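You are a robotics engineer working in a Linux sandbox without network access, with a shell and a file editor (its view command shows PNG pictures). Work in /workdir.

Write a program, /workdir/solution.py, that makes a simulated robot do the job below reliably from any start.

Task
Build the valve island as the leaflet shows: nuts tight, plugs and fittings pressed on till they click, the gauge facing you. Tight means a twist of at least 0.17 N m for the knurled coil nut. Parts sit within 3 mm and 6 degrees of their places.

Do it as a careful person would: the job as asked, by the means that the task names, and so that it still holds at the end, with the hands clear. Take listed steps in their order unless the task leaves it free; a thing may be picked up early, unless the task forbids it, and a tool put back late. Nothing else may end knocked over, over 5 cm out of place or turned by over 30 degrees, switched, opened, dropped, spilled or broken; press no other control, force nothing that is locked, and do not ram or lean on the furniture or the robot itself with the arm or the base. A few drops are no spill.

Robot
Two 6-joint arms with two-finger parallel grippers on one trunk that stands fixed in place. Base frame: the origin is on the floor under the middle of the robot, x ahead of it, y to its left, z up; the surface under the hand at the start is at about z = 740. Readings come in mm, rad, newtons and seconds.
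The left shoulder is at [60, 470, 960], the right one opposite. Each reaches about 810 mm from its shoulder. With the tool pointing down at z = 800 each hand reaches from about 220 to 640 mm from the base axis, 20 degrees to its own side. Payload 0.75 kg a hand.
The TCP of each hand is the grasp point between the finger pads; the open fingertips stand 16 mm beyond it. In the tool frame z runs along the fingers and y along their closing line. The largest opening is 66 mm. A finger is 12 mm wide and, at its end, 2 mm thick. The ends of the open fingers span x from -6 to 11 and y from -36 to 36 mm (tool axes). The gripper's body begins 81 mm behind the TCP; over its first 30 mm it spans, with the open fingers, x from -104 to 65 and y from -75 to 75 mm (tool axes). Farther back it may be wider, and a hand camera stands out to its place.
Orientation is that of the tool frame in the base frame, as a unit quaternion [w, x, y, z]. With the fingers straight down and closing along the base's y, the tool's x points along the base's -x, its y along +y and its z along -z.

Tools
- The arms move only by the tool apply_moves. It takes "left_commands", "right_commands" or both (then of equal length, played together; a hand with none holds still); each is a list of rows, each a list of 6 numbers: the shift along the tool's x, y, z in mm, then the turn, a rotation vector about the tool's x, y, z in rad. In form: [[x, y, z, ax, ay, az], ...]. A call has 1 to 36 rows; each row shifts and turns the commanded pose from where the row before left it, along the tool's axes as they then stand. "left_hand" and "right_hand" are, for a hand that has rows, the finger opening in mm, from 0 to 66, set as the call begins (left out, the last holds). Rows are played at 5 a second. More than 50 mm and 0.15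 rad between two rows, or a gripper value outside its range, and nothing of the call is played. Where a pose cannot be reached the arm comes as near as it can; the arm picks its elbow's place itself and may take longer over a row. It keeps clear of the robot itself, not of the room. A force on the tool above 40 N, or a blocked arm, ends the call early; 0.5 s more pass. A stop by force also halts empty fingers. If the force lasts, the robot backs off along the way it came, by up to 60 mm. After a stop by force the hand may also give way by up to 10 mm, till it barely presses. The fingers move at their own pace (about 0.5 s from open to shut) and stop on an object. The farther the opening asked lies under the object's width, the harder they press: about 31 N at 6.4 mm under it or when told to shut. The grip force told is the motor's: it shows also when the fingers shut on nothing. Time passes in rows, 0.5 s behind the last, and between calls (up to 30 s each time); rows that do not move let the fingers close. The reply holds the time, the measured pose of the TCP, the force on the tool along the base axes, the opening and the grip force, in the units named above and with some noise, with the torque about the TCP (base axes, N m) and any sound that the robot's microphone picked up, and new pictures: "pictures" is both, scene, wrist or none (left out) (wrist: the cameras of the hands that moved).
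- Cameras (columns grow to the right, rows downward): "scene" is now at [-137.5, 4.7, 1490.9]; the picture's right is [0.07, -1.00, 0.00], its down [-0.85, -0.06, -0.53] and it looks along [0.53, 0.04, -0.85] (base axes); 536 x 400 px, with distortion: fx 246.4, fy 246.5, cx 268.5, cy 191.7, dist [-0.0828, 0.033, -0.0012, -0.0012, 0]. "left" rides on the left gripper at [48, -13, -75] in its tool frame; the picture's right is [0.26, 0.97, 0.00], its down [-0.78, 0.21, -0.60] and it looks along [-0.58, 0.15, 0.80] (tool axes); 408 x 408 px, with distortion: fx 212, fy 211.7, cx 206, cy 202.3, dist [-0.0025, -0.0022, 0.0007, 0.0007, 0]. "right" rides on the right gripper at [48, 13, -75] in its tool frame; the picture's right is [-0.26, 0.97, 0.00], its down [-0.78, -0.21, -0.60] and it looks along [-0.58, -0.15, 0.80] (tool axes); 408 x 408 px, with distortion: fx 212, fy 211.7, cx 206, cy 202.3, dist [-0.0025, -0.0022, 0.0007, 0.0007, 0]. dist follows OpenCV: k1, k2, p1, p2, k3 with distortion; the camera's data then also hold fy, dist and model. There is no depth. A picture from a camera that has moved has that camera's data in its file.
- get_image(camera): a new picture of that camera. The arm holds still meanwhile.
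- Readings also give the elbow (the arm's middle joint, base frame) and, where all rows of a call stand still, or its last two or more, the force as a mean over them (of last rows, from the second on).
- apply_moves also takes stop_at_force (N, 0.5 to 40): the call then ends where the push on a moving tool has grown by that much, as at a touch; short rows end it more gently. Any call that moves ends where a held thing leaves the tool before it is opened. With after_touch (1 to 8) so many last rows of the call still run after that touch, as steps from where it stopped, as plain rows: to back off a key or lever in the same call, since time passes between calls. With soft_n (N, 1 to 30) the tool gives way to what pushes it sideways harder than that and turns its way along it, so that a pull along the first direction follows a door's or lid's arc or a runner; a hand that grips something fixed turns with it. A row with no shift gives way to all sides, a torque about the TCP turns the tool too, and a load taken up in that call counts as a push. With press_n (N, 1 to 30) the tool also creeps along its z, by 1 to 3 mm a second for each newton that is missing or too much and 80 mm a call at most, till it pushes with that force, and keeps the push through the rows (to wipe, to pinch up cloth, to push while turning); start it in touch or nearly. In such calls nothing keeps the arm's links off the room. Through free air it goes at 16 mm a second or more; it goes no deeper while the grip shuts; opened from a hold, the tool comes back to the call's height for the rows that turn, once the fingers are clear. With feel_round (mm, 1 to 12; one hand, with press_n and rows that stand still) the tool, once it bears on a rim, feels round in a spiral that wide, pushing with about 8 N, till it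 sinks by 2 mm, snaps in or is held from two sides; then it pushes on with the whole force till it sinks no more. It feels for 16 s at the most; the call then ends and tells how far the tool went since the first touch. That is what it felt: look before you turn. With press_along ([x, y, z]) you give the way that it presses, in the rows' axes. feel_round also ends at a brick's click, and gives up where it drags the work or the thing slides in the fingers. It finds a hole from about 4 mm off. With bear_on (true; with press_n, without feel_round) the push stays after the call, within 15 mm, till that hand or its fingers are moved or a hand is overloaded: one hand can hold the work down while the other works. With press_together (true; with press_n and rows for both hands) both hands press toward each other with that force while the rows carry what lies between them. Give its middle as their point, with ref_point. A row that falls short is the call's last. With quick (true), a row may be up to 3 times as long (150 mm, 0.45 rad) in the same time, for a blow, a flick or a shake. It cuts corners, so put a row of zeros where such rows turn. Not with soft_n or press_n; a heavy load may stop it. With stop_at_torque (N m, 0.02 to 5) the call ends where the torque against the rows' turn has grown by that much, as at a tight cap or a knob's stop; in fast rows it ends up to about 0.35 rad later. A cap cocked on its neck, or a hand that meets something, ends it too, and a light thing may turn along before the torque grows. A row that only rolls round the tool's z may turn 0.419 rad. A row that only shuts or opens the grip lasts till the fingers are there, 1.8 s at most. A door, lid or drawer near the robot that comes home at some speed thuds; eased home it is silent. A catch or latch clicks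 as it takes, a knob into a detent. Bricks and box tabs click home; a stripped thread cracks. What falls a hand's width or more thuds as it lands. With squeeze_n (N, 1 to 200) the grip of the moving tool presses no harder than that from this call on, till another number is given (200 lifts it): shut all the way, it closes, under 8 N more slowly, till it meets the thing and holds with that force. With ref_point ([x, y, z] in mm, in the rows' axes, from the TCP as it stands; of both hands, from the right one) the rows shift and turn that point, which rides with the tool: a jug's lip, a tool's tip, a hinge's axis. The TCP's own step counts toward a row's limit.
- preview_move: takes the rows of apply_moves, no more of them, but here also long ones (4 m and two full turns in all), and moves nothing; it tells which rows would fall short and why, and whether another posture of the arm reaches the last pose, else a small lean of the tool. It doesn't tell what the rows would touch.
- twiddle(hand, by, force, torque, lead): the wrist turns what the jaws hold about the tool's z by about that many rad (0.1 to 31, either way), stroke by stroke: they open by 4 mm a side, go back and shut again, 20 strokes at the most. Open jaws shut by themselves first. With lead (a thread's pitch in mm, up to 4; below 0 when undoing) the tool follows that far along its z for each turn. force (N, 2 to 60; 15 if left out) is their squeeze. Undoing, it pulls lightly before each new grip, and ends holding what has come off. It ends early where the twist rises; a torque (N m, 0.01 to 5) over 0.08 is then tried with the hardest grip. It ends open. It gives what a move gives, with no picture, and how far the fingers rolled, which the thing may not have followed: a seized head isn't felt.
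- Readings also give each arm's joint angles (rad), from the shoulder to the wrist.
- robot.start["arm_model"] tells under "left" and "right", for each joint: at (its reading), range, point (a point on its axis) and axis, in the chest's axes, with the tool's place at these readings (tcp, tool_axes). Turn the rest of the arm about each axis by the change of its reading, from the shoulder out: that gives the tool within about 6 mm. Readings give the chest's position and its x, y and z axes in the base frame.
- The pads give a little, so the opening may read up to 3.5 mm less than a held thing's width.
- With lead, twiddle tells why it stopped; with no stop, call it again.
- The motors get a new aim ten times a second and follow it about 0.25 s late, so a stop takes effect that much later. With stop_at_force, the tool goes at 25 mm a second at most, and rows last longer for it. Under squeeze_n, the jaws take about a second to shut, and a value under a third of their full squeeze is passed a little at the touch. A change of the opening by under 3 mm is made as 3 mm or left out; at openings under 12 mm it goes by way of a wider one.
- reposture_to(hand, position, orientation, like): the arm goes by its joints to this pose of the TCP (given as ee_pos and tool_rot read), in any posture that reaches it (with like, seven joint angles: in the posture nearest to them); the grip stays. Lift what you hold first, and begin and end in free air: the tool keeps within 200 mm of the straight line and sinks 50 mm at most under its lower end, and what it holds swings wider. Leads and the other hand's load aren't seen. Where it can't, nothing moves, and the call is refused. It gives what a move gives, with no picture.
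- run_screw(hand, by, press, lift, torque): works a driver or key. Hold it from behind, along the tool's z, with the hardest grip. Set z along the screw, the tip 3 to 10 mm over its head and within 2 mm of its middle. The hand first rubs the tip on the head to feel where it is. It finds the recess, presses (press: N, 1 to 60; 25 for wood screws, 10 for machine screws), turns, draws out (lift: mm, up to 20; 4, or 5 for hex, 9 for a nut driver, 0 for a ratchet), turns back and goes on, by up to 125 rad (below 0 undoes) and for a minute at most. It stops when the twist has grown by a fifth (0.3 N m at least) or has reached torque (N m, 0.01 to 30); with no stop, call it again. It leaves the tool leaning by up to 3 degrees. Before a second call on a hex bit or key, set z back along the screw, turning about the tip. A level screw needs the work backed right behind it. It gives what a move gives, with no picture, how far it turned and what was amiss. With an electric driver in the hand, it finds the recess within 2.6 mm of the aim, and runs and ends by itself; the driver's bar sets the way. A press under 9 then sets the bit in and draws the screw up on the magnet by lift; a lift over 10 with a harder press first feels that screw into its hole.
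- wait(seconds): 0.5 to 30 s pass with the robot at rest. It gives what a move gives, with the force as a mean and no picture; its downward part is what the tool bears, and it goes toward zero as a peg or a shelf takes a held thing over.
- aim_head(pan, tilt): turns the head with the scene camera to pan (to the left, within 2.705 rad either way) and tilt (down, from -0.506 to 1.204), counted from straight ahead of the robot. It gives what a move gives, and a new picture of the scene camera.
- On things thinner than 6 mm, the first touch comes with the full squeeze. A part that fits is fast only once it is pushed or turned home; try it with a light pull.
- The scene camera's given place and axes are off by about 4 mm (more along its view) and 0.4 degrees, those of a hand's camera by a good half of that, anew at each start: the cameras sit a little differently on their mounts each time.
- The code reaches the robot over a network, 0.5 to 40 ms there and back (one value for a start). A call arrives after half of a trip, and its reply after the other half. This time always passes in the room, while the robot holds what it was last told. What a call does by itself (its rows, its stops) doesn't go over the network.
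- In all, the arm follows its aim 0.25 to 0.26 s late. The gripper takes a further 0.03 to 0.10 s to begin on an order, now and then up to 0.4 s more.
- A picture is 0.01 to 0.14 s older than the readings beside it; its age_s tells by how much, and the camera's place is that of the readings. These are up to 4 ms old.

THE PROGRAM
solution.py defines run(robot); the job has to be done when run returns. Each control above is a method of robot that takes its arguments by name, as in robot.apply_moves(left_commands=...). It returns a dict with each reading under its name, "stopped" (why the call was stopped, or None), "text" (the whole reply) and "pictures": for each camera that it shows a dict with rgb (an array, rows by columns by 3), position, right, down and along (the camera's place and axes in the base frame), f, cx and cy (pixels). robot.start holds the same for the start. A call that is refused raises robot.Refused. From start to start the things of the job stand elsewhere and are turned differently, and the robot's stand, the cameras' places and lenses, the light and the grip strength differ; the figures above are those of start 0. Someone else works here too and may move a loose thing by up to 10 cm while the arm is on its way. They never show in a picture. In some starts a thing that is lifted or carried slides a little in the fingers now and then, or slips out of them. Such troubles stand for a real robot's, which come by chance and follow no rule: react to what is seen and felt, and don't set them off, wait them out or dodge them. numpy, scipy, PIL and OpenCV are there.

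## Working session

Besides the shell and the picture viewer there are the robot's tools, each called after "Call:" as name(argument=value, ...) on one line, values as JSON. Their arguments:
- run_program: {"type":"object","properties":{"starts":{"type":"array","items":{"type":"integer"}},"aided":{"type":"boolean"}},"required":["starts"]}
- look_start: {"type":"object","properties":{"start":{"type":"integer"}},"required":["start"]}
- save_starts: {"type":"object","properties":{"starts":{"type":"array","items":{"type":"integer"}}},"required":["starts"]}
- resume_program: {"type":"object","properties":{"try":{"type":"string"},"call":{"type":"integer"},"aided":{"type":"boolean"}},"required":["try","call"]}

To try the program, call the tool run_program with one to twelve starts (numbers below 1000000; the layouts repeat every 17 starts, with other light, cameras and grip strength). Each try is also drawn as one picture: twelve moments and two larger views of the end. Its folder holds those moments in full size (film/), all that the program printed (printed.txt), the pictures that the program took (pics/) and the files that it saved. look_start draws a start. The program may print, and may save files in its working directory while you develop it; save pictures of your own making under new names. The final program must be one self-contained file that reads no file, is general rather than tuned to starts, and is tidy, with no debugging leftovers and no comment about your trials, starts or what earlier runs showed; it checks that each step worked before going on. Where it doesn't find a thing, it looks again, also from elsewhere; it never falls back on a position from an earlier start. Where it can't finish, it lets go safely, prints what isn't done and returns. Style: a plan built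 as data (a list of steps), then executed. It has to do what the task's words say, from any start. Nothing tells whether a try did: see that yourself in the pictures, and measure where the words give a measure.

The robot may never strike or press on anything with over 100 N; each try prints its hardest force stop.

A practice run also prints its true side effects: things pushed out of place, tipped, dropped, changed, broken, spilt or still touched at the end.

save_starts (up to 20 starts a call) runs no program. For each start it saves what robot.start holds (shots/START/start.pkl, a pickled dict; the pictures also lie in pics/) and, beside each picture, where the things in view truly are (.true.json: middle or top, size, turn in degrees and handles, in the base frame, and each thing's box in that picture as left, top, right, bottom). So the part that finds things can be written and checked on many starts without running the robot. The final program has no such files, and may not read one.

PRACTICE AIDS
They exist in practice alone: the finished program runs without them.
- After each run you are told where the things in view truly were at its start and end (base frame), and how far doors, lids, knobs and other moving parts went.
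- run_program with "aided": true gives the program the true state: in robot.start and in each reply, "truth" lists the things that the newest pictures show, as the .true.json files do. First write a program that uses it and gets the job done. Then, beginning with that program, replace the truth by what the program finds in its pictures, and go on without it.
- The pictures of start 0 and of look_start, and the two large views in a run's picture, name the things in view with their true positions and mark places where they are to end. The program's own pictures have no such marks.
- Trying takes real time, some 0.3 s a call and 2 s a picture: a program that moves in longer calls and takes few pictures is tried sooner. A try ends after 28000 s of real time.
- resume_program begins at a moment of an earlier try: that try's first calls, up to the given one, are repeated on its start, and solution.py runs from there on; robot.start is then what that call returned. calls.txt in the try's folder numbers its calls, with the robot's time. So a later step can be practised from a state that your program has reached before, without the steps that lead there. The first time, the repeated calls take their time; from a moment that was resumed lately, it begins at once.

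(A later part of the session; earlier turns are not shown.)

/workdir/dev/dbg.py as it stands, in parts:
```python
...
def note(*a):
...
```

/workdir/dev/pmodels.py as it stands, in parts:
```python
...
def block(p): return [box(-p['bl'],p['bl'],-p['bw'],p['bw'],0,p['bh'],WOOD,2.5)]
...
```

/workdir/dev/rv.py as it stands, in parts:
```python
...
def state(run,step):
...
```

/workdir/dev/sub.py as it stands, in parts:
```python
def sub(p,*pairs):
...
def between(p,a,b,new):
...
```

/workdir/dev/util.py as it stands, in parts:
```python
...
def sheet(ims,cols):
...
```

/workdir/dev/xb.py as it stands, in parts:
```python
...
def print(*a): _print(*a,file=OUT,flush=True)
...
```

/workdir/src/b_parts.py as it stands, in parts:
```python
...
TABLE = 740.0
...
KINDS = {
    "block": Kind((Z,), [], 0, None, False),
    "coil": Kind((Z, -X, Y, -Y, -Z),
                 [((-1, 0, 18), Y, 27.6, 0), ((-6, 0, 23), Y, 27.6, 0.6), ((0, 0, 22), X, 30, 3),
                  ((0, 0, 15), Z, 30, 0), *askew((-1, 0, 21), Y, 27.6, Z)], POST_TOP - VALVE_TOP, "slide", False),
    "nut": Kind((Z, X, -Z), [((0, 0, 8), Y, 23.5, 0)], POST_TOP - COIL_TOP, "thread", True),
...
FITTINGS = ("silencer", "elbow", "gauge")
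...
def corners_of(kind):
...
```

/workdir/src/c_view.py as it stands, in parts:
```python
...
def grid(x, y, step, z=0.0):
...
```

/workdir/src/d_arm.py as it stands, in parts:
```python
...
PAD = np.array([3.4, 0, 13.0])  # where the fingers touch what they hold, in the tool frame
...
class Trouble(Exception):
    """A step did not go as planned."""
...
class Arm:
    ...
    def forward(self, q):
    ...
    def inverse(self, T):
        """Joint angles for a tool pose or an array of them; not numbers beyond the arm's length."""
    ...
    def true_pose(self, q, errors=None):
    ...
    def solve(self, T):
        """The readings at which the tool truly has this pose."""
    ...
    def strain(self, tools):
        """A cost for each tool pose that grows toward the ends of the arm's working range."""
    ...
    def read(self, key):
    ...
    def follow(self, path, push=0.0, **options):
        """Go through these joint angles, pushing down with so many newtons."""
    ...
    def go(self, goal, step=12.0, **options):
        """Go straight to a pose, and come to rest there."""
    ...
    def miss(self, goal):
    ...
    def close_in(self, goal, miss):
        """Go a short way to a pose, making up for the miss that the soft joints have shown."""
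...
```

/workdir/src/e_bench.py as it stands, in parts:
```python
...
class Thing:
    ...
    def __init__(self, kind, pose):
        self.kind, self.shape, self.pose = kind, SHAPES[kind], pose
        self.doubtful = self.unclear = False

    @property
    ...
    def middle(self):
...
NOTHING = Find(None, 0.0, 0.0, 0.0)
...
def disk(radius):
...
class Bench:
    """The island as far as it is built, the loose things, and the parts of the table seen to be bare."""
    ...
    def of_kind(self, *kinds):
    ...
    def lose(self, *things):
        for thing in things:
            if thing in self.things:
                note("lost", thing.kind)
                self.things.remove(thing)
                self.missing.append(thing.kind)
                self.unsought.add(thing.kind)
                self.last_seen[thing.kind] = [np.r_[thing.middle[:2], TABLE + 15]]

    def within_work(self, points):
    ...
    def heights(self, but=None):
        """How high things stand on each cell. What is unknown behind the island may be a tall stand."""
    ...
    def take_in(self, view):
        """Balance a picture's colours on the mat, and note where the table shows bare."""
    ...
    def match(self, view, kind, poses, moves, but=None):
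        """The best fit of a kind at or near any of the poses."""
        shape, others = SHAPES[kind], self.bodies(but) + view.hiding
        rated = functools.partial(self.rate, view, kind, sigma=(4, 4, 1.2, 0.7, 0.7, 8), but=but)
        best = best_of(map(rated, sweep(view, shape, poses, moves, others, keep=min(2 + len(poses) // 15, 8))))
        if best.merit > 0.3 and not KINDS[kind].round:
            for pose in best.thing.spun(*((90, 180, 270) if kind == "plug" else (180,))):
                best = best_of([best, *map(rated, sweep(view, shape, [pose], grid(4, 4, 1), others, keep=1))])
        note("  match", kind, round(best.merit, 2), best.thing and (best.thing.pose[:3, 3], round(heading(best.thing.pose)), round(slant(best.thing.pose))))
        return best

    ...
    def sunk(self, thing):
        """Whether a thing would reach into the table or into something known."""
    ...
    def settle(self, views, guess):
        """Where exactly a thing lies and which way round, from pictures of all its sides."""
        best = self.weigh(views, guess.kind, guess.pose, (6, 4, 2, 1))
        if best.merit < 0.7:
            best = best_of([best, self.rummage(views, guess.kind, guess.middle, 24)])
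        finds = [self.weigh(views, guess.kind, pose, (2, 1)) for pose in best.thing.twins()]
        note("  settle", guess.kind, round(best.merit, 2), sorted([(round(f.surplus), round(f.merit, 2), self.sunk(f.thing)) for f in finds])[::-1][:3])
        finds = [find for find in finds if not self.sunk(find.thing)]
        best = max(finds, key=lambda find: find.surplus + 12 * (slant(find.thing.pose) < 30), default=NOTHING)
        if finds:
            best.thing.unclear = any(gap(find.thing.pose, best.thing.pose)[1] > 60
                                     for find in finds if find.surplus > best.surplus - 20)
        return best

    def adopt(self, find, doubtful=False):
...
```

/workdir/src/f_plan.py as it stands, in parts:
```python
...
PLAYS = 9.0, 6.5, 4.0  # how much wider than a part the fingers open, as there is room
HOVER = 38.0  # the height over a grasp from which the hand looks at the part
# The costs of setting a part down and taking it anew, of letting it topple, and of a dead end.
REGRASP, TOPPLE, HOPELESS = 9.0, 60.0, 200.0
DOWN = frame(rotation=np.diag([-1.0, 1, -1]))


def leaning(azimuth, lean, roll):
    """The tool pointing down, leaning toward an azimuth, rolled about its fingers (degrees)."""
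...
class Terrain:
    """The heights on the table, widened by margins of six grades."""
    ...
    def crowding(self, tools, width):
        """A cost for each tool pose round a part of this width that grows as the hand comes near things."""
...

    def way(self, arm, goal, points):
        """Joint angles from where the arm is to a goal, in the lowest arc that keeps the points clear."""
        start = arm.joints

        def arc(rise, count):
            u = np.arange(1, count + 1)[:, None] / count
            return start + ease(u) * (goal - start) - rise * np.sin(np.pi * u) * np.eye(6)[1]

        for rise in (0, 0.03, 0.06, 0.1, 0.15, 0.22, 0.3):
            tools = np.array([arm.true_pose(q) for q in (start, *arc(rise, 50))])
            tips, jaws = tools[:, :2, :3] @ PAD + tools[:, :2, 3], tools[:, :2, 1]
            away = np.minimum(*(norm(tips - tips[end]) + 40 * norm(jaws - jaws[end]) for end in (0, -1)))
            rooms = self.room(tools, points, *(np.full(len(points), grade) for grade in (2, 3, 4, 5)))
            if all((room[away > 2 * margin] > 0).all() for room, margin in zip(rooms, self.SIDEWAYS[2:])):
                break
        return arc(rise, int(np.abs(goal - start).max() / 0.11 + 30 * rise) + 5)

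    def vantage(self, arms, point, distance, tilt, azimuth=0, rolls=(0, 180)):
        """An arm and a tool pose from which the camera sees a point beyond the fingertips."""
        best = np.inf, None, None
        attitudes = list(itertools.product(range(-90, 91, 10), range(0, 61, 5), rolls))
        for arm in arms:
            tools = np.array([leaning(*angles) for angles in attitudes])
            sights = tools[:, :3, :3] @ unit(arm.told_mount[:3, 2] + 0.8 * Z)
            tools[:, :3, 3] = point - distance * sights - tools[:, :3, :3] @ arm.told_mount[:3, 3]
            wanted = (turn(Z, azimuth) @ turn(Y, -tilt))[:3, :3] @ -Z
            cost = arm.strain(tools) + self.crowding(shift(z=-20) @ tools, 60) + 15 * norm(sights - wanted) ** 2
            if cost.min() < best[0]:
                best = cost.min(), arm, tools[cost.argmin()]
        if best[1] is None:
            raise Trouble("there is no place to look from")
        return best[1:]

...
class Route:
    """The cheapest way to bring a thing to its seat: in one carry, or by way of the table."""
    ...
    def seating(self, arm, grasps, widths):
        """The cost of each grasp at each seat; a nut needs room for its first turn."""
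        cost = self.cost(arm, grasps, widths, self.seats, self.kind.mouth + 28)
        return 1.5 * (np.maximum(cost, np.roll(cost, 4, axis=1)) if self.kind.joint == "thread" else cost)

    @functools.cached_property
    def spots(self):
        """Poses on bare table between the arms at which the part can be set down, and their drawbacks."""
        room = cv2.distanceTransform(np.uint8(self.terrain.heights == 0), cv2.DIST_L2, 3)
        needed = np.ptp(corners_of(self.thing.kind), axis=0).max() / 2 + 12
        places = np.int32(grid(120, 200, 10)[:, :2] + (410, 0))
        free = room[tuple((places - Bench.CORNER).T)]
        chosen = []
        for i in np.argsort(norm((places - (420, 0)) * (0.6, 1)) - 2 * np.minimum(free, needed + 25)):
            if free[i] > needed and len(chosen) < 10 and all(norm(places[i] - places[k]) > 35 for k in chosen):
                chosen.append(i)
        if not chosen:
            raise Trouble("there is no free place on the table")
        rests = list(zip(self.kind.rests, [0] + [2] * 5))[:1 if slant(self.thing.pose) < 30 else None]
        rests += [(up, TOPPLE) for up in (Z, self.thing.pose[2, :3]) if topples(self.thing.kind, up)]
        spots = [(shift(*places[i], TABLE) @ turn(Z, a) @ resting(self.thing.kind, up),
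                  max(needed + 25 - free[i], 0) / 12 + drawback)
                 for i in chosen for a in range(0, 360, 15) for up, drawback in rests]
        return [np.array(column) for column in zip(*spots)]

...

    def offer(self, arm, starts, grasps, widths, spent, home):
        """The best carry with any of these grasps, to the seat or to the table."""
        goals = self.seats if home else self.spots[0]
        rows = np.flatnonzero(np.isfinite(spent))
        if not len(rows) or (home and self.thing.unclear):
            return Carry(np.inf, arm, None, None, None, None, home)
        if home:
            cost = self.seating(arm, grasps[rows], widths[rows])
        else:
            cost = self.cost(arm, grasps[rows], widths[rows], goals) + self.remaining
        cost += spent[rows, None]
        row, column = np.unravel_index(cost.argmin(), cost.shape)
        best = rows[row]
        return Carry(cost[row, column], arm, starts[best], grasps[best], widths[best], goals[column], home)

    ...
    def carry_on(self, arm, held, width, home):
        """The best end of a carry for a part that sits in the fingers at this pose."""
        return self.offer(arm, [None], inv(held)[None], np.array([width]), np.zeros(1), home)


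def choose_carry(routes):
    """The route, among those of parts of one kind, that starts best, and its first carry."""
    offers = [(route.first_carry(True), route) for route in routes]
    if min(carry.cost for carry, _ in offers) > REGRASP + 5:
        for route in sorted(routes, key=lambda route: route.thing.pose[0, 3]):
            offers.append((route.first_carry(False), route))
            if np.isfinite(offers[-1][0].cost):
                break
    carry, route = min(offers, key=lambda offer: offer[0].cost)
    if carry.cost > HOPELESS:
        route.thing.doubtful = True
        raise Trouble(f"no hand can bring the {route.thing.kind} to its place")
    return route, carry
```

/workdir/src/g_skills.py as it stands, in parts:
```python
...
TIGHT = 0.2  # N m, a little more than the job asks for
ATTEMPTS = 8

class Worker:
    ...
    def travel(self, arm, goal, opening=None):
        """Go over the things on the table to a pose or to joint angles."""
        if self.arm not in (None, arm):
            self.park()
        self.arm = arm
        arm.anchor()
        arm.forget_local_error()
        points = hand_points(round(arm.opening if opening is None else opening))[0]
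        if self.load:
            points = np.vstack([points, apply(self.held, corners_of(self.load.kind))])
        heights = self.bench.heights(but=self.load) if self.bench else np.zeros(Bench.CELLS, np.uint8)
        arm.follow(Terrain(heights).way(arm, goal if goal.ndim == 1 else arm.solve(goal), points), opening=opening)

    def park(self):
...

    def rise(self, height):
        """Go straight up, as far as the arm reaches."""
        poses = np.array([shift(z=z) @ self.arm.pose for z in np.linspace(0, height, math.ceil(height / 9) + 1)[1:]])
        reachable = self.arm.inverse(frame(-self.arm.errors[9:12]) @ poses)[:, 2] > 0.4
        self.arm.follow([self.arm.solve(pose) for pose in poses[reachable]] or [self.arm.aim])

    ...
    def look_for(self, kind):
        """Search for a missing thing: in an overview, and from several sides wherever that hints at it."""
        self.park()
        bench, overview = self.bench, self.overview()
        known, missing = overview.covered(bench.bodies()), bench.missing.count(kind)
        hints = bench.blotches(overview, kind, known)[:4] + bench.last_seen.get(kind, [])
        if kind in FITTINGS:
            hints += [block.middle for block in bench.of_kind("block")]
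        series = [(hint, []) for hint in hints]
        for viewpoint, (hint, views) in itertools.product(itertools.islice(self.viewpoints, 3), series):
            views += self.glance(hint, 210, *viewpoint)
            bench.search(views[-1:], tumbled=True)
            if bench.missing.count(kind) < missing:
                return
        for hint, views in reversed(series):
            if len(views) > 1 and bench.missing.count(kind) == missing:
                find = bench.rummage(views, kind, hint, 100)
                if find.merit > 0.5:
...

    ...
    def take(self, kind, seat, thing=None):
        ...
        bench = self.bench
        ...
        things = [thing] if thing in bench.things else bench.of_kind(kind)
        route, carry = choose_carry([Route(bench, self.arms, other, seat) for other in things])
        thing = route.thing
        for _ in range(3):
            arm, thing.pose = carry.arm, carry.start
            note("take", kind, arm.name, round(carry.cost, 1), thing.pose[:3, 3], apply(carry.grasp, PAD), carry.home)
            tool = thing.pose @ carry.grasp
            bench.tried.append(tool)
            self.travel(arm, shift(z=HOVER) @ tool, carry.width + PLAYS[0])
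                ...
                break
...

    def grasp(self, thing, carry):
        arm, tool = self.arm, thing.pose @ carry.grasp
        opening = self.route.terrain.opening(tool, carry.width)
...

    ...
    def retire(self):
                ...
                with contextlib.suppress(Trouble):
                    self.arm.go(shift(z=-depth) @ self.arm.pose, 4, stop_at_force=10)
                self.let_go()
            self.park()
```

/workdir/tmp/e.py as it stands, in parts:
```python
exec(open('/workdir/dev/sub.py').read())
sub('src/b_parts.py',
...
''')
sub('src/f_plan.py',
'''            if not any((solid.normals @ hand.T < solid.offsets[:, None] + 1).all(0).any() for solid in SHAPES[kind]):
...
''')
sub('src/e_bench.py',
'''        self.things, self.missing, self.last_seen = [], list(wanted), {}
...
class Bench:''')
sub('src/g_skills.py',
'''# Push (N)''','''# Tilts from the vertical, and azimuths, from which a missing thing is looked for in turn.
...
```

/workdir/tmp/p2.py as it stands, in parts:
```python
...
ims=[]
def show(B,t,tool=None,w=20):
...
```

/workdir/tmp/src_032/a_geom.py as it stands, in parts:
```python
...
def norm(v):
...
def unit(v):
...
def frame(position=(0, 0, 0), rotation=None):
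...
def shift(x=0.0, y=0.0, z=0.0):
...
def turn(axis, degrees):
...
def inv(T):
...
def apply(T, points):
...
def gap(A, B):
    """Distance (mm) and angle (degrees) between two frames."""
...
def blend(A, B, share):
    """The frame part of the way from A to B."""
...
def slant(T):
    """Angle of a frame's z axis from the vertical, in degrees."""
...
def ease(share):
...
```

```bash
cd /workdir && python - <<'E'
exec(open('dev/sub.py').read())
sub('src/e_bench.py',
'''        self.doubtful = self.unclear = False
''','''        self.doubtful = self.unclear = self.examined = False
''',
'''                self.last_seen[thing.kind] = [np.r_[thing.middle[:2], TABLE + 15]]
''','''                if not thing.doubtful:
                    self.last_seen[thing.kind] = [np.r_[thing.middle[:2], TABLE + 15]]
''',
'''        """The best fit of a kind at or near any of the poses."""''',
'''        """The best fit of a kind at or near any of the poses, also the other way round."""''',
'''        if best.merit > 0.3 and not KINDS[kind].round:''',
'''        if best.merit > 0.3 and not (KINDS[kind].round or but and but.examined):''',
'''        finds = [find for find in finds if not self.sunk(find.thing)]
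        best = max(finds, key=lambda find: find.surplus + 12 * (slant(find.thing.pose) < 30), default=NOTHING)
        if finds:
            best.thing.unclear = any(gap(find.thing.pose, best.thing.pose)[1] > 60
                                     for find in finds if find.surplus > best.surplus - 20)
        return best
''','''        finds = [find for find in finds if not self.sunk(find.thing)] or finds
        best = max(finds, key=lambda find: find.surplus + 12 * (slant(find.thing.pose) < 30))
        best.thing.examined = True
        best.thing.unclear = any(gap(find.thing.pose, best.thing.pose)[1] > 60
                                 for find in finds if find.surplus > best.surplus - 20)
        return best
''')
sub('src/f_plan.py',
'''REGRASP, TOPPLE, HOPELESS = 9.0, 60.0, 200.0
''','''REGRASP, TOPPLE, HOPELESS = 9.0, 60.0, 200.0
OPEN_TABLE = np.array([420, 0])  # where both arms reach well
SHOVE = 40  # how far a thing that cannot be gripped is pushed
''',
'''        places = np.int32(grid(120, 200, 10)[:, :2] + (410, 0))''','''        places = np.int32(grid(120, 200, 10)[:, :2] + OPEN_TABLE - (10, 0))''',
'''norm((places - (420, 0)) * (0.6, 1))''','''norm((places - OPEN_TABLE) * (0.6, 1))''',
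'''        rests = list(zip(self.kind.rests, [0] + [2] * 5))[:1 if slant(self.thing.pose) < 30 else None]
''','''        rests = list(zip(self.kind.rests + (-X,) * self.kind.round, [0] + [2] * 5))
        rests = rests[:1 + (self.kind.round and rests[0][0] is X)] if slant(self.thing.pose) < 30 else rests
''',
'''        cost = self.cost(arm, grasps, widths, self.seats, self.kind.mouth + 28)
        return 1.5 * (np.maximum(cost, np.roll(cost, 4, axis=1)) if self.kind.joint == "thread" else cost)
''','''        if self.kind.joint != "thread":
            return 1.5 * self.cost(arm, grasps, widths, self.seats, self.kind.mouth + 28)
        cost = self.cost(arm, grasps, widths, shift(z=5) @ self.seats, self.kind.mouth + 23)
        return 1.5 * np.maximum(cost, np.roll(cost, 4, axis=1))
''',
'''    def offer(self, arm, starts, grasps, widths, spent, home):
        """The best carry with any of these grasps, to the seat or to the table."""''',
'''    def offer(self, arm, starts, grasps, widths, spent, home, drop=0.0):
        """The best carry with any of these grasps, to the seat or to the table, on which the part may
        be let down from a little height."""''',
'''widths[rows], goals) + self.remaining''','''widths[rows], shift(z=drop) @ goals) + self.remaining''',
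'''        return self.offer(arm, [None], inv(held)[None], np.array([width]), np.zeros(1), home)
''','''        return self.offer(arm, [None], inv(held)[None], np.array([width]), np.zeros(1), home, drop=3)
''')
between('src/f_plan.py','    def way(self','    def vantage','''    def way(self, arm, goal, points, laden):
        """Joint angles from where the arm is to a goal, in the lowest arc that keeps the points clear.
        A load goes round by the open table, where a fall does the least harm."""
        start = arm.joints
        first, halfway, last = (arm.forward(q)[:2, 3] for q in (start, (start + goal) / 2, goal))
        detour = laden * np.clip(halfway[0] - OPEN_TABLE[0] - 30, 0, norm(last - first) / 2)

        def arc(rise, back, count):
            u = np.arange(1, count + 1)[:, None] / count
            path = start + ease(u) * (goal - start) - rise * np.sin(np.pi * u) * np.eye(6)[1]
            if not back:
                return path
            return arm.inverse(np.array([shift(x=-back * share) @ arm.forward(q)
                                         for q, share in zip(path, np.sin(np.pi * u[:, 0]))]))

        for back, rise in itertools.product(np.unique(detour * np.array([0, 0.5, 1]))[::-1], RISES):
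            path = np.vstack([start, arc(rise, back, 50)])
            low, high = np.min([arm.RANGE[0], start, goal], 0), np.max([arm.RANGE[1], start, goal], 0)
            if back and not ((path > low - 0.01) & (path < high + 0.01) & (np.abs(np.gradient(path, axis=0)) < 0.2)).all():
                continue
            tools = np.array([arm.true_pose(q) for q in path])
            tips, jaws = tools[:, :2, :3] @ PAD + tools[:, :2, 3], tools[:, :2, 1]
            away = np.minimum(*(norm(tips - tips[end]) + 40 * norm(jaws - jaws[end]) for end in (0, -1)))
            rooms = self.room(tools, points, *(np.full(len(points), grade) for grade in (2, 3, 4, 5)))
            if all((room[away > 2 * margin] > 0).all() for room, margin in zip(rooms, self.SIDEWAYS[2:])):
                break
        return arc(rise, back, int(np.abs(np.diff(path, axis=0)).sum(0).max() / 0.11 + 30 * rise + back / 20) + 5)

''')
sub('src/f_plan.py','''SHOVE = 40''','''RISES = 0, 0.03, 0.06, 0.1, 0.15, 0.22, 0.3  # of the upper arm, on the way over things
SHOVE = 40''',
'''        first, halfway, last = (''','''        low, high = np.min([arm.RANGE[0], start, goal], 0) - 0.01, np.max([arm.RANGE[1], start, goal], 0) + 0.01
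        first, halfway, last = (''',
'''            low, high = np.min([arm.RANGE[0], start, goal], 0), np.max([arm.RANGE[1], start, goal], 0)
            if back and not ((path > low - 0.01) & (path < high + 0.01) & (np.abs(np.gradient(path, axis=0)) < 0.2)).all():
''','''            if back and not ((path > low) & (path < high) & (np.abs(np.gradient(path, axis=0)) < 0.2)).all():
''',
'''int(np.abs(np.diff(path, axis=0)).sum(0).max() / 0.11 + 30 * rise + back / 20) + 5)''',
'''int(np.abs(goal - start).max() / 0.11 + 30 * rise + back / 15) + 5)''')
between('src/f_plan.py','    carry, route = min(offers',None,'''    carry, route = min(offers, key=lambda offer: offer[0].cost)
    return route, carry


def choose_shove(bench, arms, thing):
    """For pushing a thing toward open table with shut fingers: the arm, and the tool's poses before and after."""
    before, after = Terrain(bench.heights()), Terrain(bench.heights(but=thing))
    corners, best = apply(thing.pose, corners_of(thing.kind)), (np.inf, None)
    floor = max(corners[:, 2].min(), TABLE)
    room = cv2.distanceTransform(np.uint8(cv2.erode(after.heights, disk(3)) < floor - TABLE + 5), cv2.DIST_L2, 3)
    attitudes = np.array([leaning(*angles) @ frame(-PAD)
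                          for angles in itertools.product(range(-90, 91, 20), range(10, 61, 10), range(0, 360, 45))])
    for azimuth in range(0, 360, 15):
        track = frame((*thing.middle[:2], floor + 7)) @ turn(Z, azimuth)
        ahead = track[:3, 0]
        cells = np.int32(corners + np.outer(range(8, SHOVE + 1, 8), ahead)[:, None])[..., :2] - Bench.CORNER
        free = room[tuple(np.clip(cells, 0, Bench.CELLS - 1).T)].min(0)
        if not free.all():
            continue
        worth = min(free[-1], 20) / 2 + 5 * ahead[:2] @ unit(OPEN_TABLE - thing.middle[:2])
        for arm, behind, aside in itertools.product(arms, range(16, 47, 6), (-5, 0, 5)):
            starts = frame(apply(track, (-behind, aside, 0))) @ attitudes
            way = (behind + SHOVE - 16) * ahead
            cost = np.max([arm.strain(frame(move) @ starts) for move in (HOVER * Z, 0 * Z, way)], 0)
            for terrain, share in ((before, 0), (after, 0.5), (after, 1)):
                some = np.isfinite(cost)
                cost[some] += terrain.crowding(frame(share * way) @ starts[some], -PLAYS[-1]) / 2
            cost += behind / 8 + abs(aside) / 2 - worth
            if cost.min() < best[0]:
                best = cost.min(), arm, starts[cost.argmin()], frame(way) @ starts[cost.argmin()]
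    if best[1] is None:
        raise Trouble(f"no hand can bring the {thing.kind} to its place")
    return best[1:]
''')
sub('src/g_skills.py',
'''        arm.follow(Terrain(heights).way(arm, goal if goal.ndim == 1 else arm.solve(goal), points), opening=opening)
''','''        goal = goal if goal.ndim == 1 else arm.solve(goal)
        arm.follow(Terrain(heights).way(arm, goal, points, laden=bool(self.load)), opening=opening)
''',
'''    def rise(self, height):
        """Go straight up, as far as the arm reaches."""
        poses = np.array([shift(z=z) @ self.arm.pose for z in np.linspace(0, height, math.ceil(height / 9) + 1)[1:]])
''','''    def rise(self, height, **options):
        """Go straight up or down, as far as the arm reaches."""
        poses = np.array([shift(z=z) @ self.arm.pose for z in np.linspace(0, height, int(abs(height) / 9.1) + 2)[1:]])
''',
'''or [self.arm.aim])''','''or [self.arm.aim], **options)''',
'''        if kind in FITTINGS:
            hints += [block.middle for block in bench.of_kind("block")]
''','''        hints += [block.middle for block in bench.of_kind("block")]
''',
'''        route, carry = choose_carry([Route(bench, self.arms, other, seat) for other in things])
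        thing = route.thing
        for _ in range(3):
''','''        route, carry = choose_carry([Route(bench, self.arms, other, seat) for other in things])
        thing = route.thing
        for _ in range(3):
            if carry.cost > HOPELESS:
                self.shove(thing)
                raise Trouble(f"the {kind} lies where it cannot be gripped")
''',
'''    def grasp(self, thing, carry):
''','''    def shove(self, thing):
        """Push a thing out of a tight place. It and its neighbours are to be examined afterwards."""
        bench = self.bench
        for other in bench.things:
            other.doubtful |= other.kind != "block" and norm(other.middle - thing.middle) < 45
        arm, start, end = choose_shove(bench, self.arms, thing)
        note("shove", thing.kind, arm.name, thing.middle, apply(start, PAD), apply(end, PAD))
        self.travel(arm, shift(z=HOVER) @ start, 50)
        view = arm.view()
        bench.take_in(view)
        find = bench.match(view, thing.kind, [thing.pose], grid(9, 9, 1.5), but=thing)
        if find.merit > 0.55:
            start, end = (frame(find.thing.middle - thing.middle) @ tool for tool in (start, end))
        arm.go(shift(z=25) @ start, 4, opening=0)
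        arm.close_in(start, arm.miss(shift(z=25) @ start))
        if arm.miss(start)[2] < 5:
            arm.go(end, 4)
            arm.go(blend(end, start, 0.15), 4)
        thing.doubtful = False
        bench.lose(thing)
        self.rise(HOVER)

    def grasp(self, thing, carry):
''',
'''                    self.arm.go(shift(z=-depth) @ self.arm.pose, 4, stop_at_force=10)
''','''                    self.rise(-depth, stop_at_force=10)
''',
'''ATTEMPTS = 8''','''ATTEMPTS = 10''')
E
python dev/build.py; grep -n "doubtful" src/*.py | cut -c1-150
cat > tmp/p3.py <<'E'
__name__='x'
exec(open('/workdir/tmp/p2.py').read())
for a in sys.argv[1:]:
    run,st,kind=a.split(':');B,arms=state(run,'fit '+st);t=B.of_kind(kind)[0];t0=time.time()
    try: arm,s,e=choose_shove(B,arms,t)
    except Trouble as x: print(a,x,round(time.time()-t0));continue
    print(a,arm.name,t.middle,apply(s,PAD),apply(e,PAD),round(180-slant(s)),round(time.time()-t0),'s')
    im=show(B,t,s,-4);c=t.middle[:2];f=lambda p:np.int32(200-2*(p[:2]-c))[::-1].tolist()
    cv2.arrowedLine(im,f(apply(s,PAD)),f(apply(e,PAD)),(0,128,0),2);ims.append(cv2.resize(im,(300,300)))
cv2.imwrite('/workdir/tmp/o.png',sheet(ims,4))
E
python tmp/p3.py "033_start10:front right elbow:silencer" "033_start9:blue plug:nut" "033_start2:front right elbow:silencer" "031_start3:rear right gauge:elbow" "033_start1:blue nut:coil" "033_start2:blue nut:coil" "033_start10:blue nut:coil" "033_start4:front right elbow:silencer"
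```

```text
src/e_bench.py:6:    """A loose thing. It is doubtful while it has to be examined for which way round it lies, and
src/e_bench.py:11:        self.doubtful = self.unclear = self.examined = False
src/e_bench.py:122:                if not thing.doubtful:
src/e_bench.py:247:                        self.adopt(find, doubtful=tumbled and kind != "block" and not self.in_block(find.thing))
src/e_bench.py:314:    def adopt(self, find, doubtful=False):
src/e_bench.py:320:            thing.doubtful = doubtful
src/g_skills.py:154:                    bench.adopt(find, doubtful=True)
src/g_skills.py:174:        for thing in [thing for thing in bench.things if thing.doubtful]:
src/g_skills.py:267:            other.doubtful |= other.kind != "block" and norm(other.middle - thing.middle) < 45
src/g_skills.py:281:        thing.doubtful = False
src/g_skills.py:336:        thing.pose, thing.doubtful = frame((x, y, carry.goal[2, 3]), carry.goal[:3, :3]), thing.unclear
033_start10:front right elbow:silencer right [ 575.02 -228.59  747.76] [ 547.44 -249.1   747.  ] [ 588.46 -208.09  747.  ] 10 2 s
033_start9:blue plug:nut right [ 431.13 -176.33  751.41] [ 460.57 -193.33  747.  ] [ 410.34 -164.33  747.  ] 30 2 s
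033_start2:front right elbow:silencer right [ 643.28 -305.15  767.34] [ 626.28 -334.59  766.77] [ 655.28 -284.36  766.77] 40 1 s
031_start3:rear right gauge:elbow right [ 651.81 -201.51  748.08] [ 624.77 -208.76  747.33] [ 675.   -195.3   747.33] 30 1 s
033_start1:blue nut:coil left [649.34 100.88 752.65] [640.54 133.72 747.  ] [655.56  77.69 747.  ] 50 2 s
033_start2:blue nut:coil left [634.68  72.06 754.01] [606.39 100.35 747.  ] [651.65  55.09 747.  ] 50 1 s
033_start10:blue nut:coil no hand can bring the coil to its place 1
033_start4:front right elbow:silencer right [ 635.59 -173.79  747.17] [ 606.15 -190.79  747.  ] [ 656.38 -161.79  747.  ] 30 2 s
```

View /workdir/tmp/o.png

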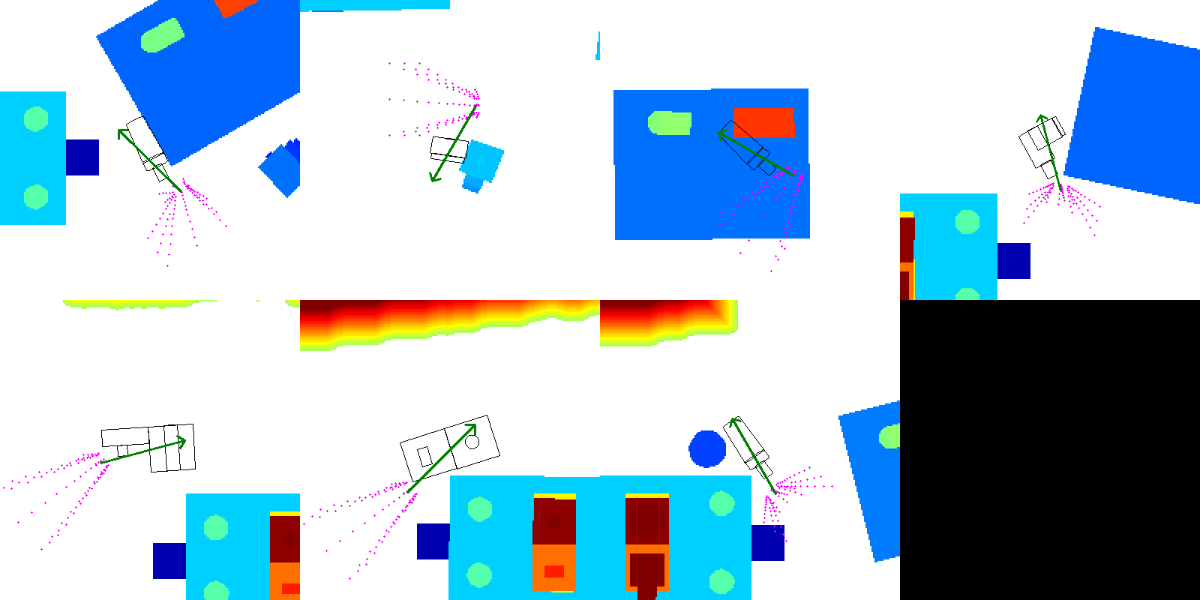

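```bash
cd /workdir && wc -l src/*.py && cat src/f_plan.py
```

```text
   228 src/a_geom.py
   158 src/b_parts.py
   251 src/c_view.py
   270 src/d_arm.py
   323 src/e_bench.py
   312 src/f_plan.py
   591 src/g_skills.py
    35 src/h_run.py
  2168 total


# ---------------------------------------------------------------- choosing grasps and ways

PLAYS = 9.0, 6.5, 4.0  # how much wider than a part the fingers open, as there is room
HOVER = 38.0  # the height over a grasp from which the hand looks at the part
# The costs of setting a part down and taking it anew, of letting it topple, and of a dead end.
REGRASP, TOPPLE, HOPELESS = 9.0, 60.0, 200.0
OPEN_TABLE = np.array([420, 0])  # where both arms reach well
RISES = 0, 0.03, 0.06, 0.1, 0.15, 0.22, 0.3  # of the upper arm, on the way over things
SHOVE = 40  # how far a thing that cannot be gripped is pushed
DOWN = frame(rotation=np.diag([-1.0, 1, -1]))


def leaning(azimuth, lean, roll):
    """The tool pointing down, leaning toward an azimuth, rolled about its fingers (degrees)."""
    return turn(Z, azimuth) @ turn(Y, -lean) @ DOWN @ turn(Z, roll)


@functools.lru_cache(maxsize=None)
def hand_points(opening):
    """Points on the hand in the tool frame, and the grade of the margin that each needs."""
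    points = []
    for side, share in itertools.product((1, -1), (0, 0.06, 0.12, 0.18, 0.25, 0.32, 0.42, 0.54, 0.68, 0.84, 1)):
        xs, ys = np.linspace(-1.5 - 23.1 * share, 8.4 + 14.6 * share, 3), np.linspace(6 * share, 1.7 + 27 * share, 3)
        points += [(xs[i], side * (opening / 2 + ys[j]), 16.2 - 66.2 * share, 1 + (share > 0.3))
                   for i, j in ((0, 0), (2, 0), (0, 2), (2, 2), (1, 2), (0, 1), (2, 1))[:7 if share > 0.3 else 5]]
    points += itertools.product((-22, 27), np.outer((1, -1), opening / 2 + np.array([7, 16, 26])).flat, (-56, -68), [2])
    points += itertools.product((-40, 0, 40), np.linspace(-75, 75, 9), [-81], [3])
    points += itertools.product((-40, 40), np.linspace(-75, 75, 9), [-111], [3])
    points += itertools.product([65], (-32, -11, 11, 32), (-78, -111), [3])
    points += itertools.product((-104, -83, -62), (-22, 0, 22), (-98, -135), [3])
    points += itertools.product((-45, 45), (-30, 0, 30), (-155, -200), [3])
    points = np.array(points, np.float32)
    return points[:, :3], points[:, 3].astype(int)


class Terrain:
    """The heights on the table, widened by margins of six grades."""

    SIDEWAYS, UPWARD = (0, 1, 2, 4, 8, 16), np.array([0, 0.5, 1.5, 3.5, 7, 14], np.float32)

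    def __init__(self, heights):
        self.heights, maps = heights, [heights]
        for more in np.diff(self.SIDEWAYS, prepend=0):
            maps.append(cv2.dilate(maps[-1], disk(more)))
        self.maps = np.array(maps[1:]).reshape(len(self.SIDEWAYS), -1)

    def room(self, tools, points, *gradings):
        """For each grading of the points and each tool pose: the least height left over."""
        x, y, z = np.float32(tools[:, :3]).transpose(1, 0, 2) @ np.float32(np.c_[points, np.ones(len(points))].T)
        i, j = (np.clip(v - corner + 0.5, 0, size - 1).astype(np.int32)
                for v, corner, size in zip((x, y), Bench.CORNER.tolist(), Bench.CELLS.tolist()))
        cells = i * int(Bench.CELLS[1]) + j
        return [(z - TABLE - self.maps[grades, cells] - self.UPWARD[grades]).min(1) for grades in gradings]

    def crowding(self, tools, width):
        """A cost for each tool pose round a part of this width that grows as the hand comes near things."""
        points, grades = hand_points(width + PLAYS[0])
        cost = np.zeros(len(tools))
        for first in range(0, len(tools), 1000):
            rooms = self.room(tools[first:first + 1000], points, grades, grades + 1, grades + 2)
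            cost[first:first + 1000] = (4, 3, 1) @ (np.array(rooms) < 0)
        tight = np.flatnonzero(cost > 7)
        points, grades = hand_points(width + PLAYS[-1])
        spare, bare = self.room(tools[tight], points, grades, grades - 1)
        cost[tight] += np.where(bare < 0, np.inf, 25 * (spare < 0))
        return cost

    def opening(self, tool, width):
        """How far the fingers can open round a part."""
        free = (play for play in PLAYS if self.room(tool[None], *hand_points(width + play))[0] > 0)
        return width + next(free, PLAYS[-1])

    def way(self, arm, goal, points, laden):
        """Joint angles from where the arm is to a goal, in the lowest arc that keeps the points clear.
        A load goes round by the open table, where a fall does the least harm."""
        start = arm.joints
        low, high = np.min([arm.RANGE[0], start, goal], 0) - 0.01, np.max([arm.RANGE[1], start, goal], 0) + 0.01
        first, halfway, last = (arm.forward(q)[:2, 3] for q in (start, (start + goal) / 2, goal))
        detour = laden * np.clip(halfway[0] - OPEN_TABLE[0] - 30, 0, norm(last - first) / 2)

        def arc(rise, back, count):
            u = np.arange(1, count + 1)[:, None] / count
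            path = start + ease(u) * (goal - start) - rise * np.sin(np.pi * u) * np.eye(6)[1]
            if not back:
                return path
            return arm.inverse(np.array([shift(x=-back * share) @ arm.forward(q)
                                         for q, share in zip(path, np.sin(np.pi * u[:, 0]))]))

        for back, rise in itertools.product(np.unique(detour * np.array([0, 0.5, 1]))[::-1], RISES):
            path = np.vstack([start, arc(rise, back, 50)])
            if back and not ((path > low) & (path < high) & (np.abs(np.gradient(path, axis=0)) < 0.2)).all():
                continue
            tools = np.array([arm.true_pose(q) for q in path])
            tips, jaws = tools[:, :2, :3] @ PAD + tools[:, :2, 3], tools[:, :2, 1]
            away = np.minimum(*(norm(tips - tips[end]) + 40 * norm(jaws - jaws[end]) for end in (0, -1)))
            rooms = self.room(tools, points, *(np.full(len(points), grade) for grade in (2, 3, 4, 5)))
            if all((room[away > 2 * margin] > 0).all() for room, margin in zip(rooms, self.SIDEWAYS[2:])):
                break
        return arc(rise, back, int(np.abs(goal - start).max() / 0.11 + 30 * rise + back / 15) + 5)

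    def vantage(self, arms, point, distance, tilt, azimuth=0, rolls=(0, 180)):
        """An arm and a tool pose from which the camera sees a point beyond the fingertips."""
        best = np.inf, None, None
        attitudes = list(itertools.product(range(-90, 91, 10), range(0, 61, 5), rolls))
        for arm in arms:
            tools = np.array([leaning(*angles) for angles in attitudes])
            sights = tools[:, :3, :3] @ unit(arm.told_mount[:3, 2] + 0.8 * Z)
            tools[:, :3, 3] = point - distance * sights - tools[:, :3, :3] @ arm.told_mount[:3, 3]
            wanted = (turn(Z, azimuth) @ turn(Y, -tilt))[:3, :3] @ -Z
            cost = arm.strain(tools) + self.crowding(shift(z=-20) @ tools, 60) + 15 * norm(sights - wanted) ** 2
            if cost.min() < best[0]:
                best = cost.min(), arm, tools[cost.argmin()]
        if best[1] is None:
            raise Trouble("there is no place to look from")
        return best[1:]

    def stroke(self, arms, pivot, width):
        """For turning a nut about an upright pivot: the arm, the tool pose at azimuth zero, and the
        azimuths of the longest stroke that is free."""
        azimuths, best = np.arange(130, -131, -4), (0, None, None, None)
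        turns = np.array([pivot @ turn(Z, a) for a in azimuths])
        for arm, lean, roll in itertools.product(arms, range(20, 58, 3), (0, 180)):
            grasp = leaning(0, lean, roll) @ frame(-PAD)
            cost = (np.maximum(arm.strain(turns @ grasp), arm.strain(shift(z=30) @ turns @ grasp))
                    + self.crowding(turns @ grasp, width))
            for first, count in itertools.product(range(len(azimuths)), range(6, 27, 2)):
                run = cost[first:first + count]
                worth = len(run) / (8 + run.max() + roll / 90)
                if worth > best[0]:
                    best = worth, arm, grasp, azimuths[first:first + count]
        if best[1] is None:
            raise Trouble("there is no room to turn the nut")
        return best[1], best[2], np.linspace(best[3][0], best[3][-1], len(best[3]) // 2 + 1)


@functools.lru_cache(maxsize=None)
def grasps_of(kind):
    """All tool poses that grip a kind, in its frame; for each the part's width and the drawback."""
    found = []
    for (point, axis, width, drawback), side in itertools.product(KINDS[kind].grips, (1, -1)):
        ahead = np.cross(X, axis) if abs(axis[0]) < 0.01 else Z
        level = frame(point, np.array([np.cross(side * axis, ahead), side * axis, ahead]).T)
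        for grasp in (level @ turn(Y, angle) @ frame(-PAD) for angle in range(0, 360, 4)):
            hand = apply(grasp, hand_points(width + PLAYS[0])[0])
            sight = unit(apply(grasp, CAMERA) - point)
            end_on = 30 * max(abs(sight[2]) - 0.8, 0) * KINDS[kind].round  # so seen, its pose is hard to measure
            if not any(solid.holds(hand, 1) for solid in SHAPES[kind]):
                found.append((grasp, width, drawback + end_on))
    return [np.array(column) for column in zip(*found)]


def squeezed(kind, held, grasp):
    """A part's pose in the tool frame once the fingers have closed on it: square to them, and with
    the point of the grip midway between them."""
    axis = grasp[:3, 1]
    if kind != "gauge":
        axis = np.sign(axis) * (np.abs(axis) == np.abs(axis).max())
    swing = np.cross(held[:3, :3] @ axis, Y)
    held = about(frame(PAD), frame(rotation=rot(unit(swing) * math.asin(norm(swing)))), held)
    return shift(y=-apply(held @ grasp, PAD)[1]) @ held


def same_as(kind, pose):
    """The poses that a thing cannot be told from."""
    return np.array([pose @ turn(Z, a) for a in (range(0, 360, 10) if KINDS[kind].round else [0])])


# One carry: the arm, the part's pose as it is taken, the tool's pose on it, its width there, the
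# pose to which it goes, and whether that is its seat.
Carry = namedtuple("Carry", "cost arm start grasp width goal home")


class Route:
    """The cheapest way to bring a thing to its seat: in one carry, or by way of the table."""

    def __init__(self, bench, arms, thing, seat):
        self.arms, self.thing, self.kind, self.tried = arms, thing, KINDS[thing.kind], bench.tried
        self.terrain, self.seats = Terrain(bench.heights(but=thing)), same_as(thing.kind, seat)

    def cost(self, arm, grasps, widths, poses, lift=HOVER):
        """For each grasp (rows) and each pose of the part (columns): the cost of holding it so."""
        askew, steep = (grasps[:, :3, axis] @ poses[:, 2, :3].T for axis in (1, 2))
        pairs = np.nonzero((np.abs(askew) < 0.48) & (steep < -0.35))
        tools = poses[pairs[1]] @ grasps[pairs[0]]
        value = np.maximum(arm.strain(tools), arm.strain(shift(z=lift) @ tools))
        value += 12 * askew[pairs] ** 2 + 1.5 * (1 + steep[pairs])
        for width in np.unique(widths):
            some = np.isfinite(value) & (widths[pairs[0]] == width)
            value[some] += self.terrain.crowding(tools[some], width)
        cost = np.full(steep.shape, np.inf)
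        cost[pairs] = value
        return cost

    def seating(self, arm, grasps, widths):
        """The cost of each grasp at each seat; a nut needs room for its first turn."""
        if self.kind.joint != "thread":
            return 1.5 * self.cost(arm, grasps, widths, self.seats, self.kind.mouth + 28)
        cost = self.cost(arm, grasps, widths, shift(z=5) @ self.seats, self.kind.mouth + 23)
        return 1.5 * np.maximum(cost, np.roll(cost, 4, axis=1))

    def spots(self):
        """Poses on bare table between the arms at which the part can be set down, and their drawbacks."""
        room = cv2.distanceTransform(np.uint8(self.terrain.heights == 0), cv2.DIST_L2, 3)
        needed = np.ptp(corners_of(self.thing.kind), axis=0).max() / 2 + 12
        places = np.int32(grid(120, 200, 10)[:, :2] + OPEN_TABLE - (10, 0))
        free = room[tuple((places - Bench.CORNER).T)]
        chosen = []
        for i in np.argsort(norm((places - OPEN_TABLE) * (0.6, 1)) - 2 * np.minimum(free, needed + 25)):
            if free[i] > needed and len(chosen) < 10 and all(norm(places[i] - places[k]) > 35 for k in chosen):
                chosen.append(i)
        if not chosen:
            raise Trouble("there is no free place on the table")
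        rests = list(zip(self.kind.rests + (-X,) * self.kind.round, [0] + [2] * 5))
        rests = rests[:1 + (self.kind.round and rests[0][0] is X)] if slant(self.thing.pose) < 30 else rests
        rests += [(up, TOPPLE) for up in (Z, self.thing.pose[2, :3]) if topples(self.thing.kind, up)]
        spots = [(shift(*places[i], TABLE) @ turn(Z, a) @ resting(self.thing.kind, up),
                  max(needed + 25 - free[i], 0) / 12 + drawback)
                 for i in chosen for a in range(0, 360, 15) for up, drawback in rests]
        return [np.array(column) for column in zip(*spots)]

    def remaining(self):
        """For each spot, the cost of getting on from there to the seat."""
        every, (spots, awkward) = grasps_of(self.thing.kind), self.spots
        grasps, widths, drawbacks = (column[every[2] < LAST_RESORT] for column in every)
        table = np.vstack([self.cost(arm, grasps, widths, spots) for arm in self.arms])
        onward = direct = np.concatenate([self.seating(arm, grasps, widths).min(1) for arm in self.arms])
        for _ in range(5):
            remaining = (table + (onward + np.tile(drawbacks, 2))[:, None]).min(0) + REGRASP
            remaining = np.where(awkward < TOPPLE, remaining, 0) + awkward
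            onward = np.minimum(direct, (table + remaining).min(1))
        return np.minimum(remaining, HOPELESS)

    def offer(self, arm, starts, grasps, widths, spent, home, drop=0.0):
        """The best carry with any of these grasps, to the seat or to the table, on which the part may
        be let down from a little height."""
        goals = self.seats if home else self.spots[0]
        rows = np.flatnonzero(np.isfinite(spent))
        if not len(rows) or (home and self.thing.unclear):
            return Carry(np.inf, arm, None, None, None, None, home)
        if home:
            cost = self.seating(arm, grasps[rows], widths[rows])
        else:
            cost = self.cost(arm, grasps[rows], widths[rows], shift(z=drop) @ goals) + self.remaining
        cost += spent[rows, None]
        row, column = np.unravel_index(cost.argmin(), cost.shape)
        best = rows[row]
        return Carry(cost[row, column], arm, starts[best], grasps[best], widths[best], goals[column], home)

    def first_carry(self, home):
        """The best carry that starts from where the thing lies."""
        (grasps, widths, drawbacks), starts = grasps_of(self.thing.kind), same_as(self.thing.kind, self.thing.pose)
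        tools, offers = starts @ grasps[:, None], []
        repeats = sum(norm(tools[..., :3, 3] - tool[:3, 3]) + 30 * norm(tools[..., :3, 0] - tool[:3, 0]) < 16
                      for tool in self.tried)
        for arm in self.arms:
            taking = self.cost(arm, grasps, widths, starts) + 4 * repeats
            offers.append(self.offer(arm, starts[taking.argmin(1)], grasps, widths, taking.min(1) + drawbacks, home))
        return min(offers, key=lambda carry: carry.cost)

    def allows(self, arm, grasp, width, pose):
        return np.isfinite(self.cost(arm, grasp[None], np.array([width]), pose[None], 10)).all()

    def carry_on(self, arm, held, width, home):
        """The best end of a carry for a part that sits in the fingers at this pose."""
        return self.offer(arm, [None], inv(held)[None], np.array([width]), np.zeros(1), home, drop=3)


def choose_carry(routes):
    """The route, among those of parts of one kind, that starts best, and its first carry."""
    offers = [(route.first_carry(True), route) for route in routes]
    if min(carry.cost for carry, _ in offers) > REGRASP + 5:
        for route in sorted(routes, key=lambda route: route.thing.pose[0, 3]):
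            offers.append((route.first_carry(False), route))
            if np.isfinite(offers[-1][0].cost):
                break
    carry, route = min(offers, key=lambda offer: offer[0].cost)
    return route, carry


def choose_shove(bench, arms, thing):
    """For pushing a thing toward open table with shut fingers: the arm, and the tool's poses before and after."""
    before, after = Terrain(bench.heights()), Terrain(bench.heights(but=thing))
    corners, best = apply(thing.pose, corners_of(thing.kind)), (np.inf, None)
    floor = max(corners[:, 2].min(), TABLE)
    room = cv2.distanceTransform(np.uint8(cv2.erode(after.heights, disk(3)) < floor - TABLE + 5), cv2.DIST_L2, 3)
    attitudes = np.array([leaning(*angles) @ frame(-PAD)
                          for angles in itertools.product(range(-90, 91, 20), range(10, 61, 10), range(0, 360, 45))])
    for azimuth in range(0, 360, 15):
        track = frame((*thing.middle[:2], floor + 7)) @ turn(Z, azimuth)
        ahead = track[:3, 0]
        cells = np.int32(corners + np.outer(range(8, SHOVE + 1, 8), ahead)[:, None])[..., :2] - Bench.CORNER
        free = room[tuple(np.clip(cells, 0, Bench.CELLS - 1).T)].min(0)
        if not free.all():
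            continue
        worth = min(free[-1], 20) / 2 + 5 * ahead[:2] @ unit(OPEN_TABLE - thing.middle[:2])
        for arm, behind, aside in itertools.product(arms, range(16, 47, 6), (-5, 0, 5)):
            starts = frame(apply(track, (-behind, aside, 0))) @ attitudes
            way = (behind + SHOVE - 16) * ahead
            cost = np.max([arm.strain(frame(move) @ starts) for move in (HOVER * Z, 0 * Z, way)], 0)
            for terrain, share in ((before, 0), (after, 0.5), (after, 1)):
                some = np.isfinite(cost)
                cost[some] += terrain.crowding(frame(share * way) @ starts[some], -PLAYS[-1]) / 2
            cost += behind / 8 + abs(aside) / 2 - worth
            if cost.min() < best[0]:
                best = cost.min(), arm, starts[cost.argmin()], frame(way) @ starts[cost.argmin()]
    if best[1] is None:
        raise Trouble(f"no hand can bring the {thing.kind} to its place")
    return best[1:]
```

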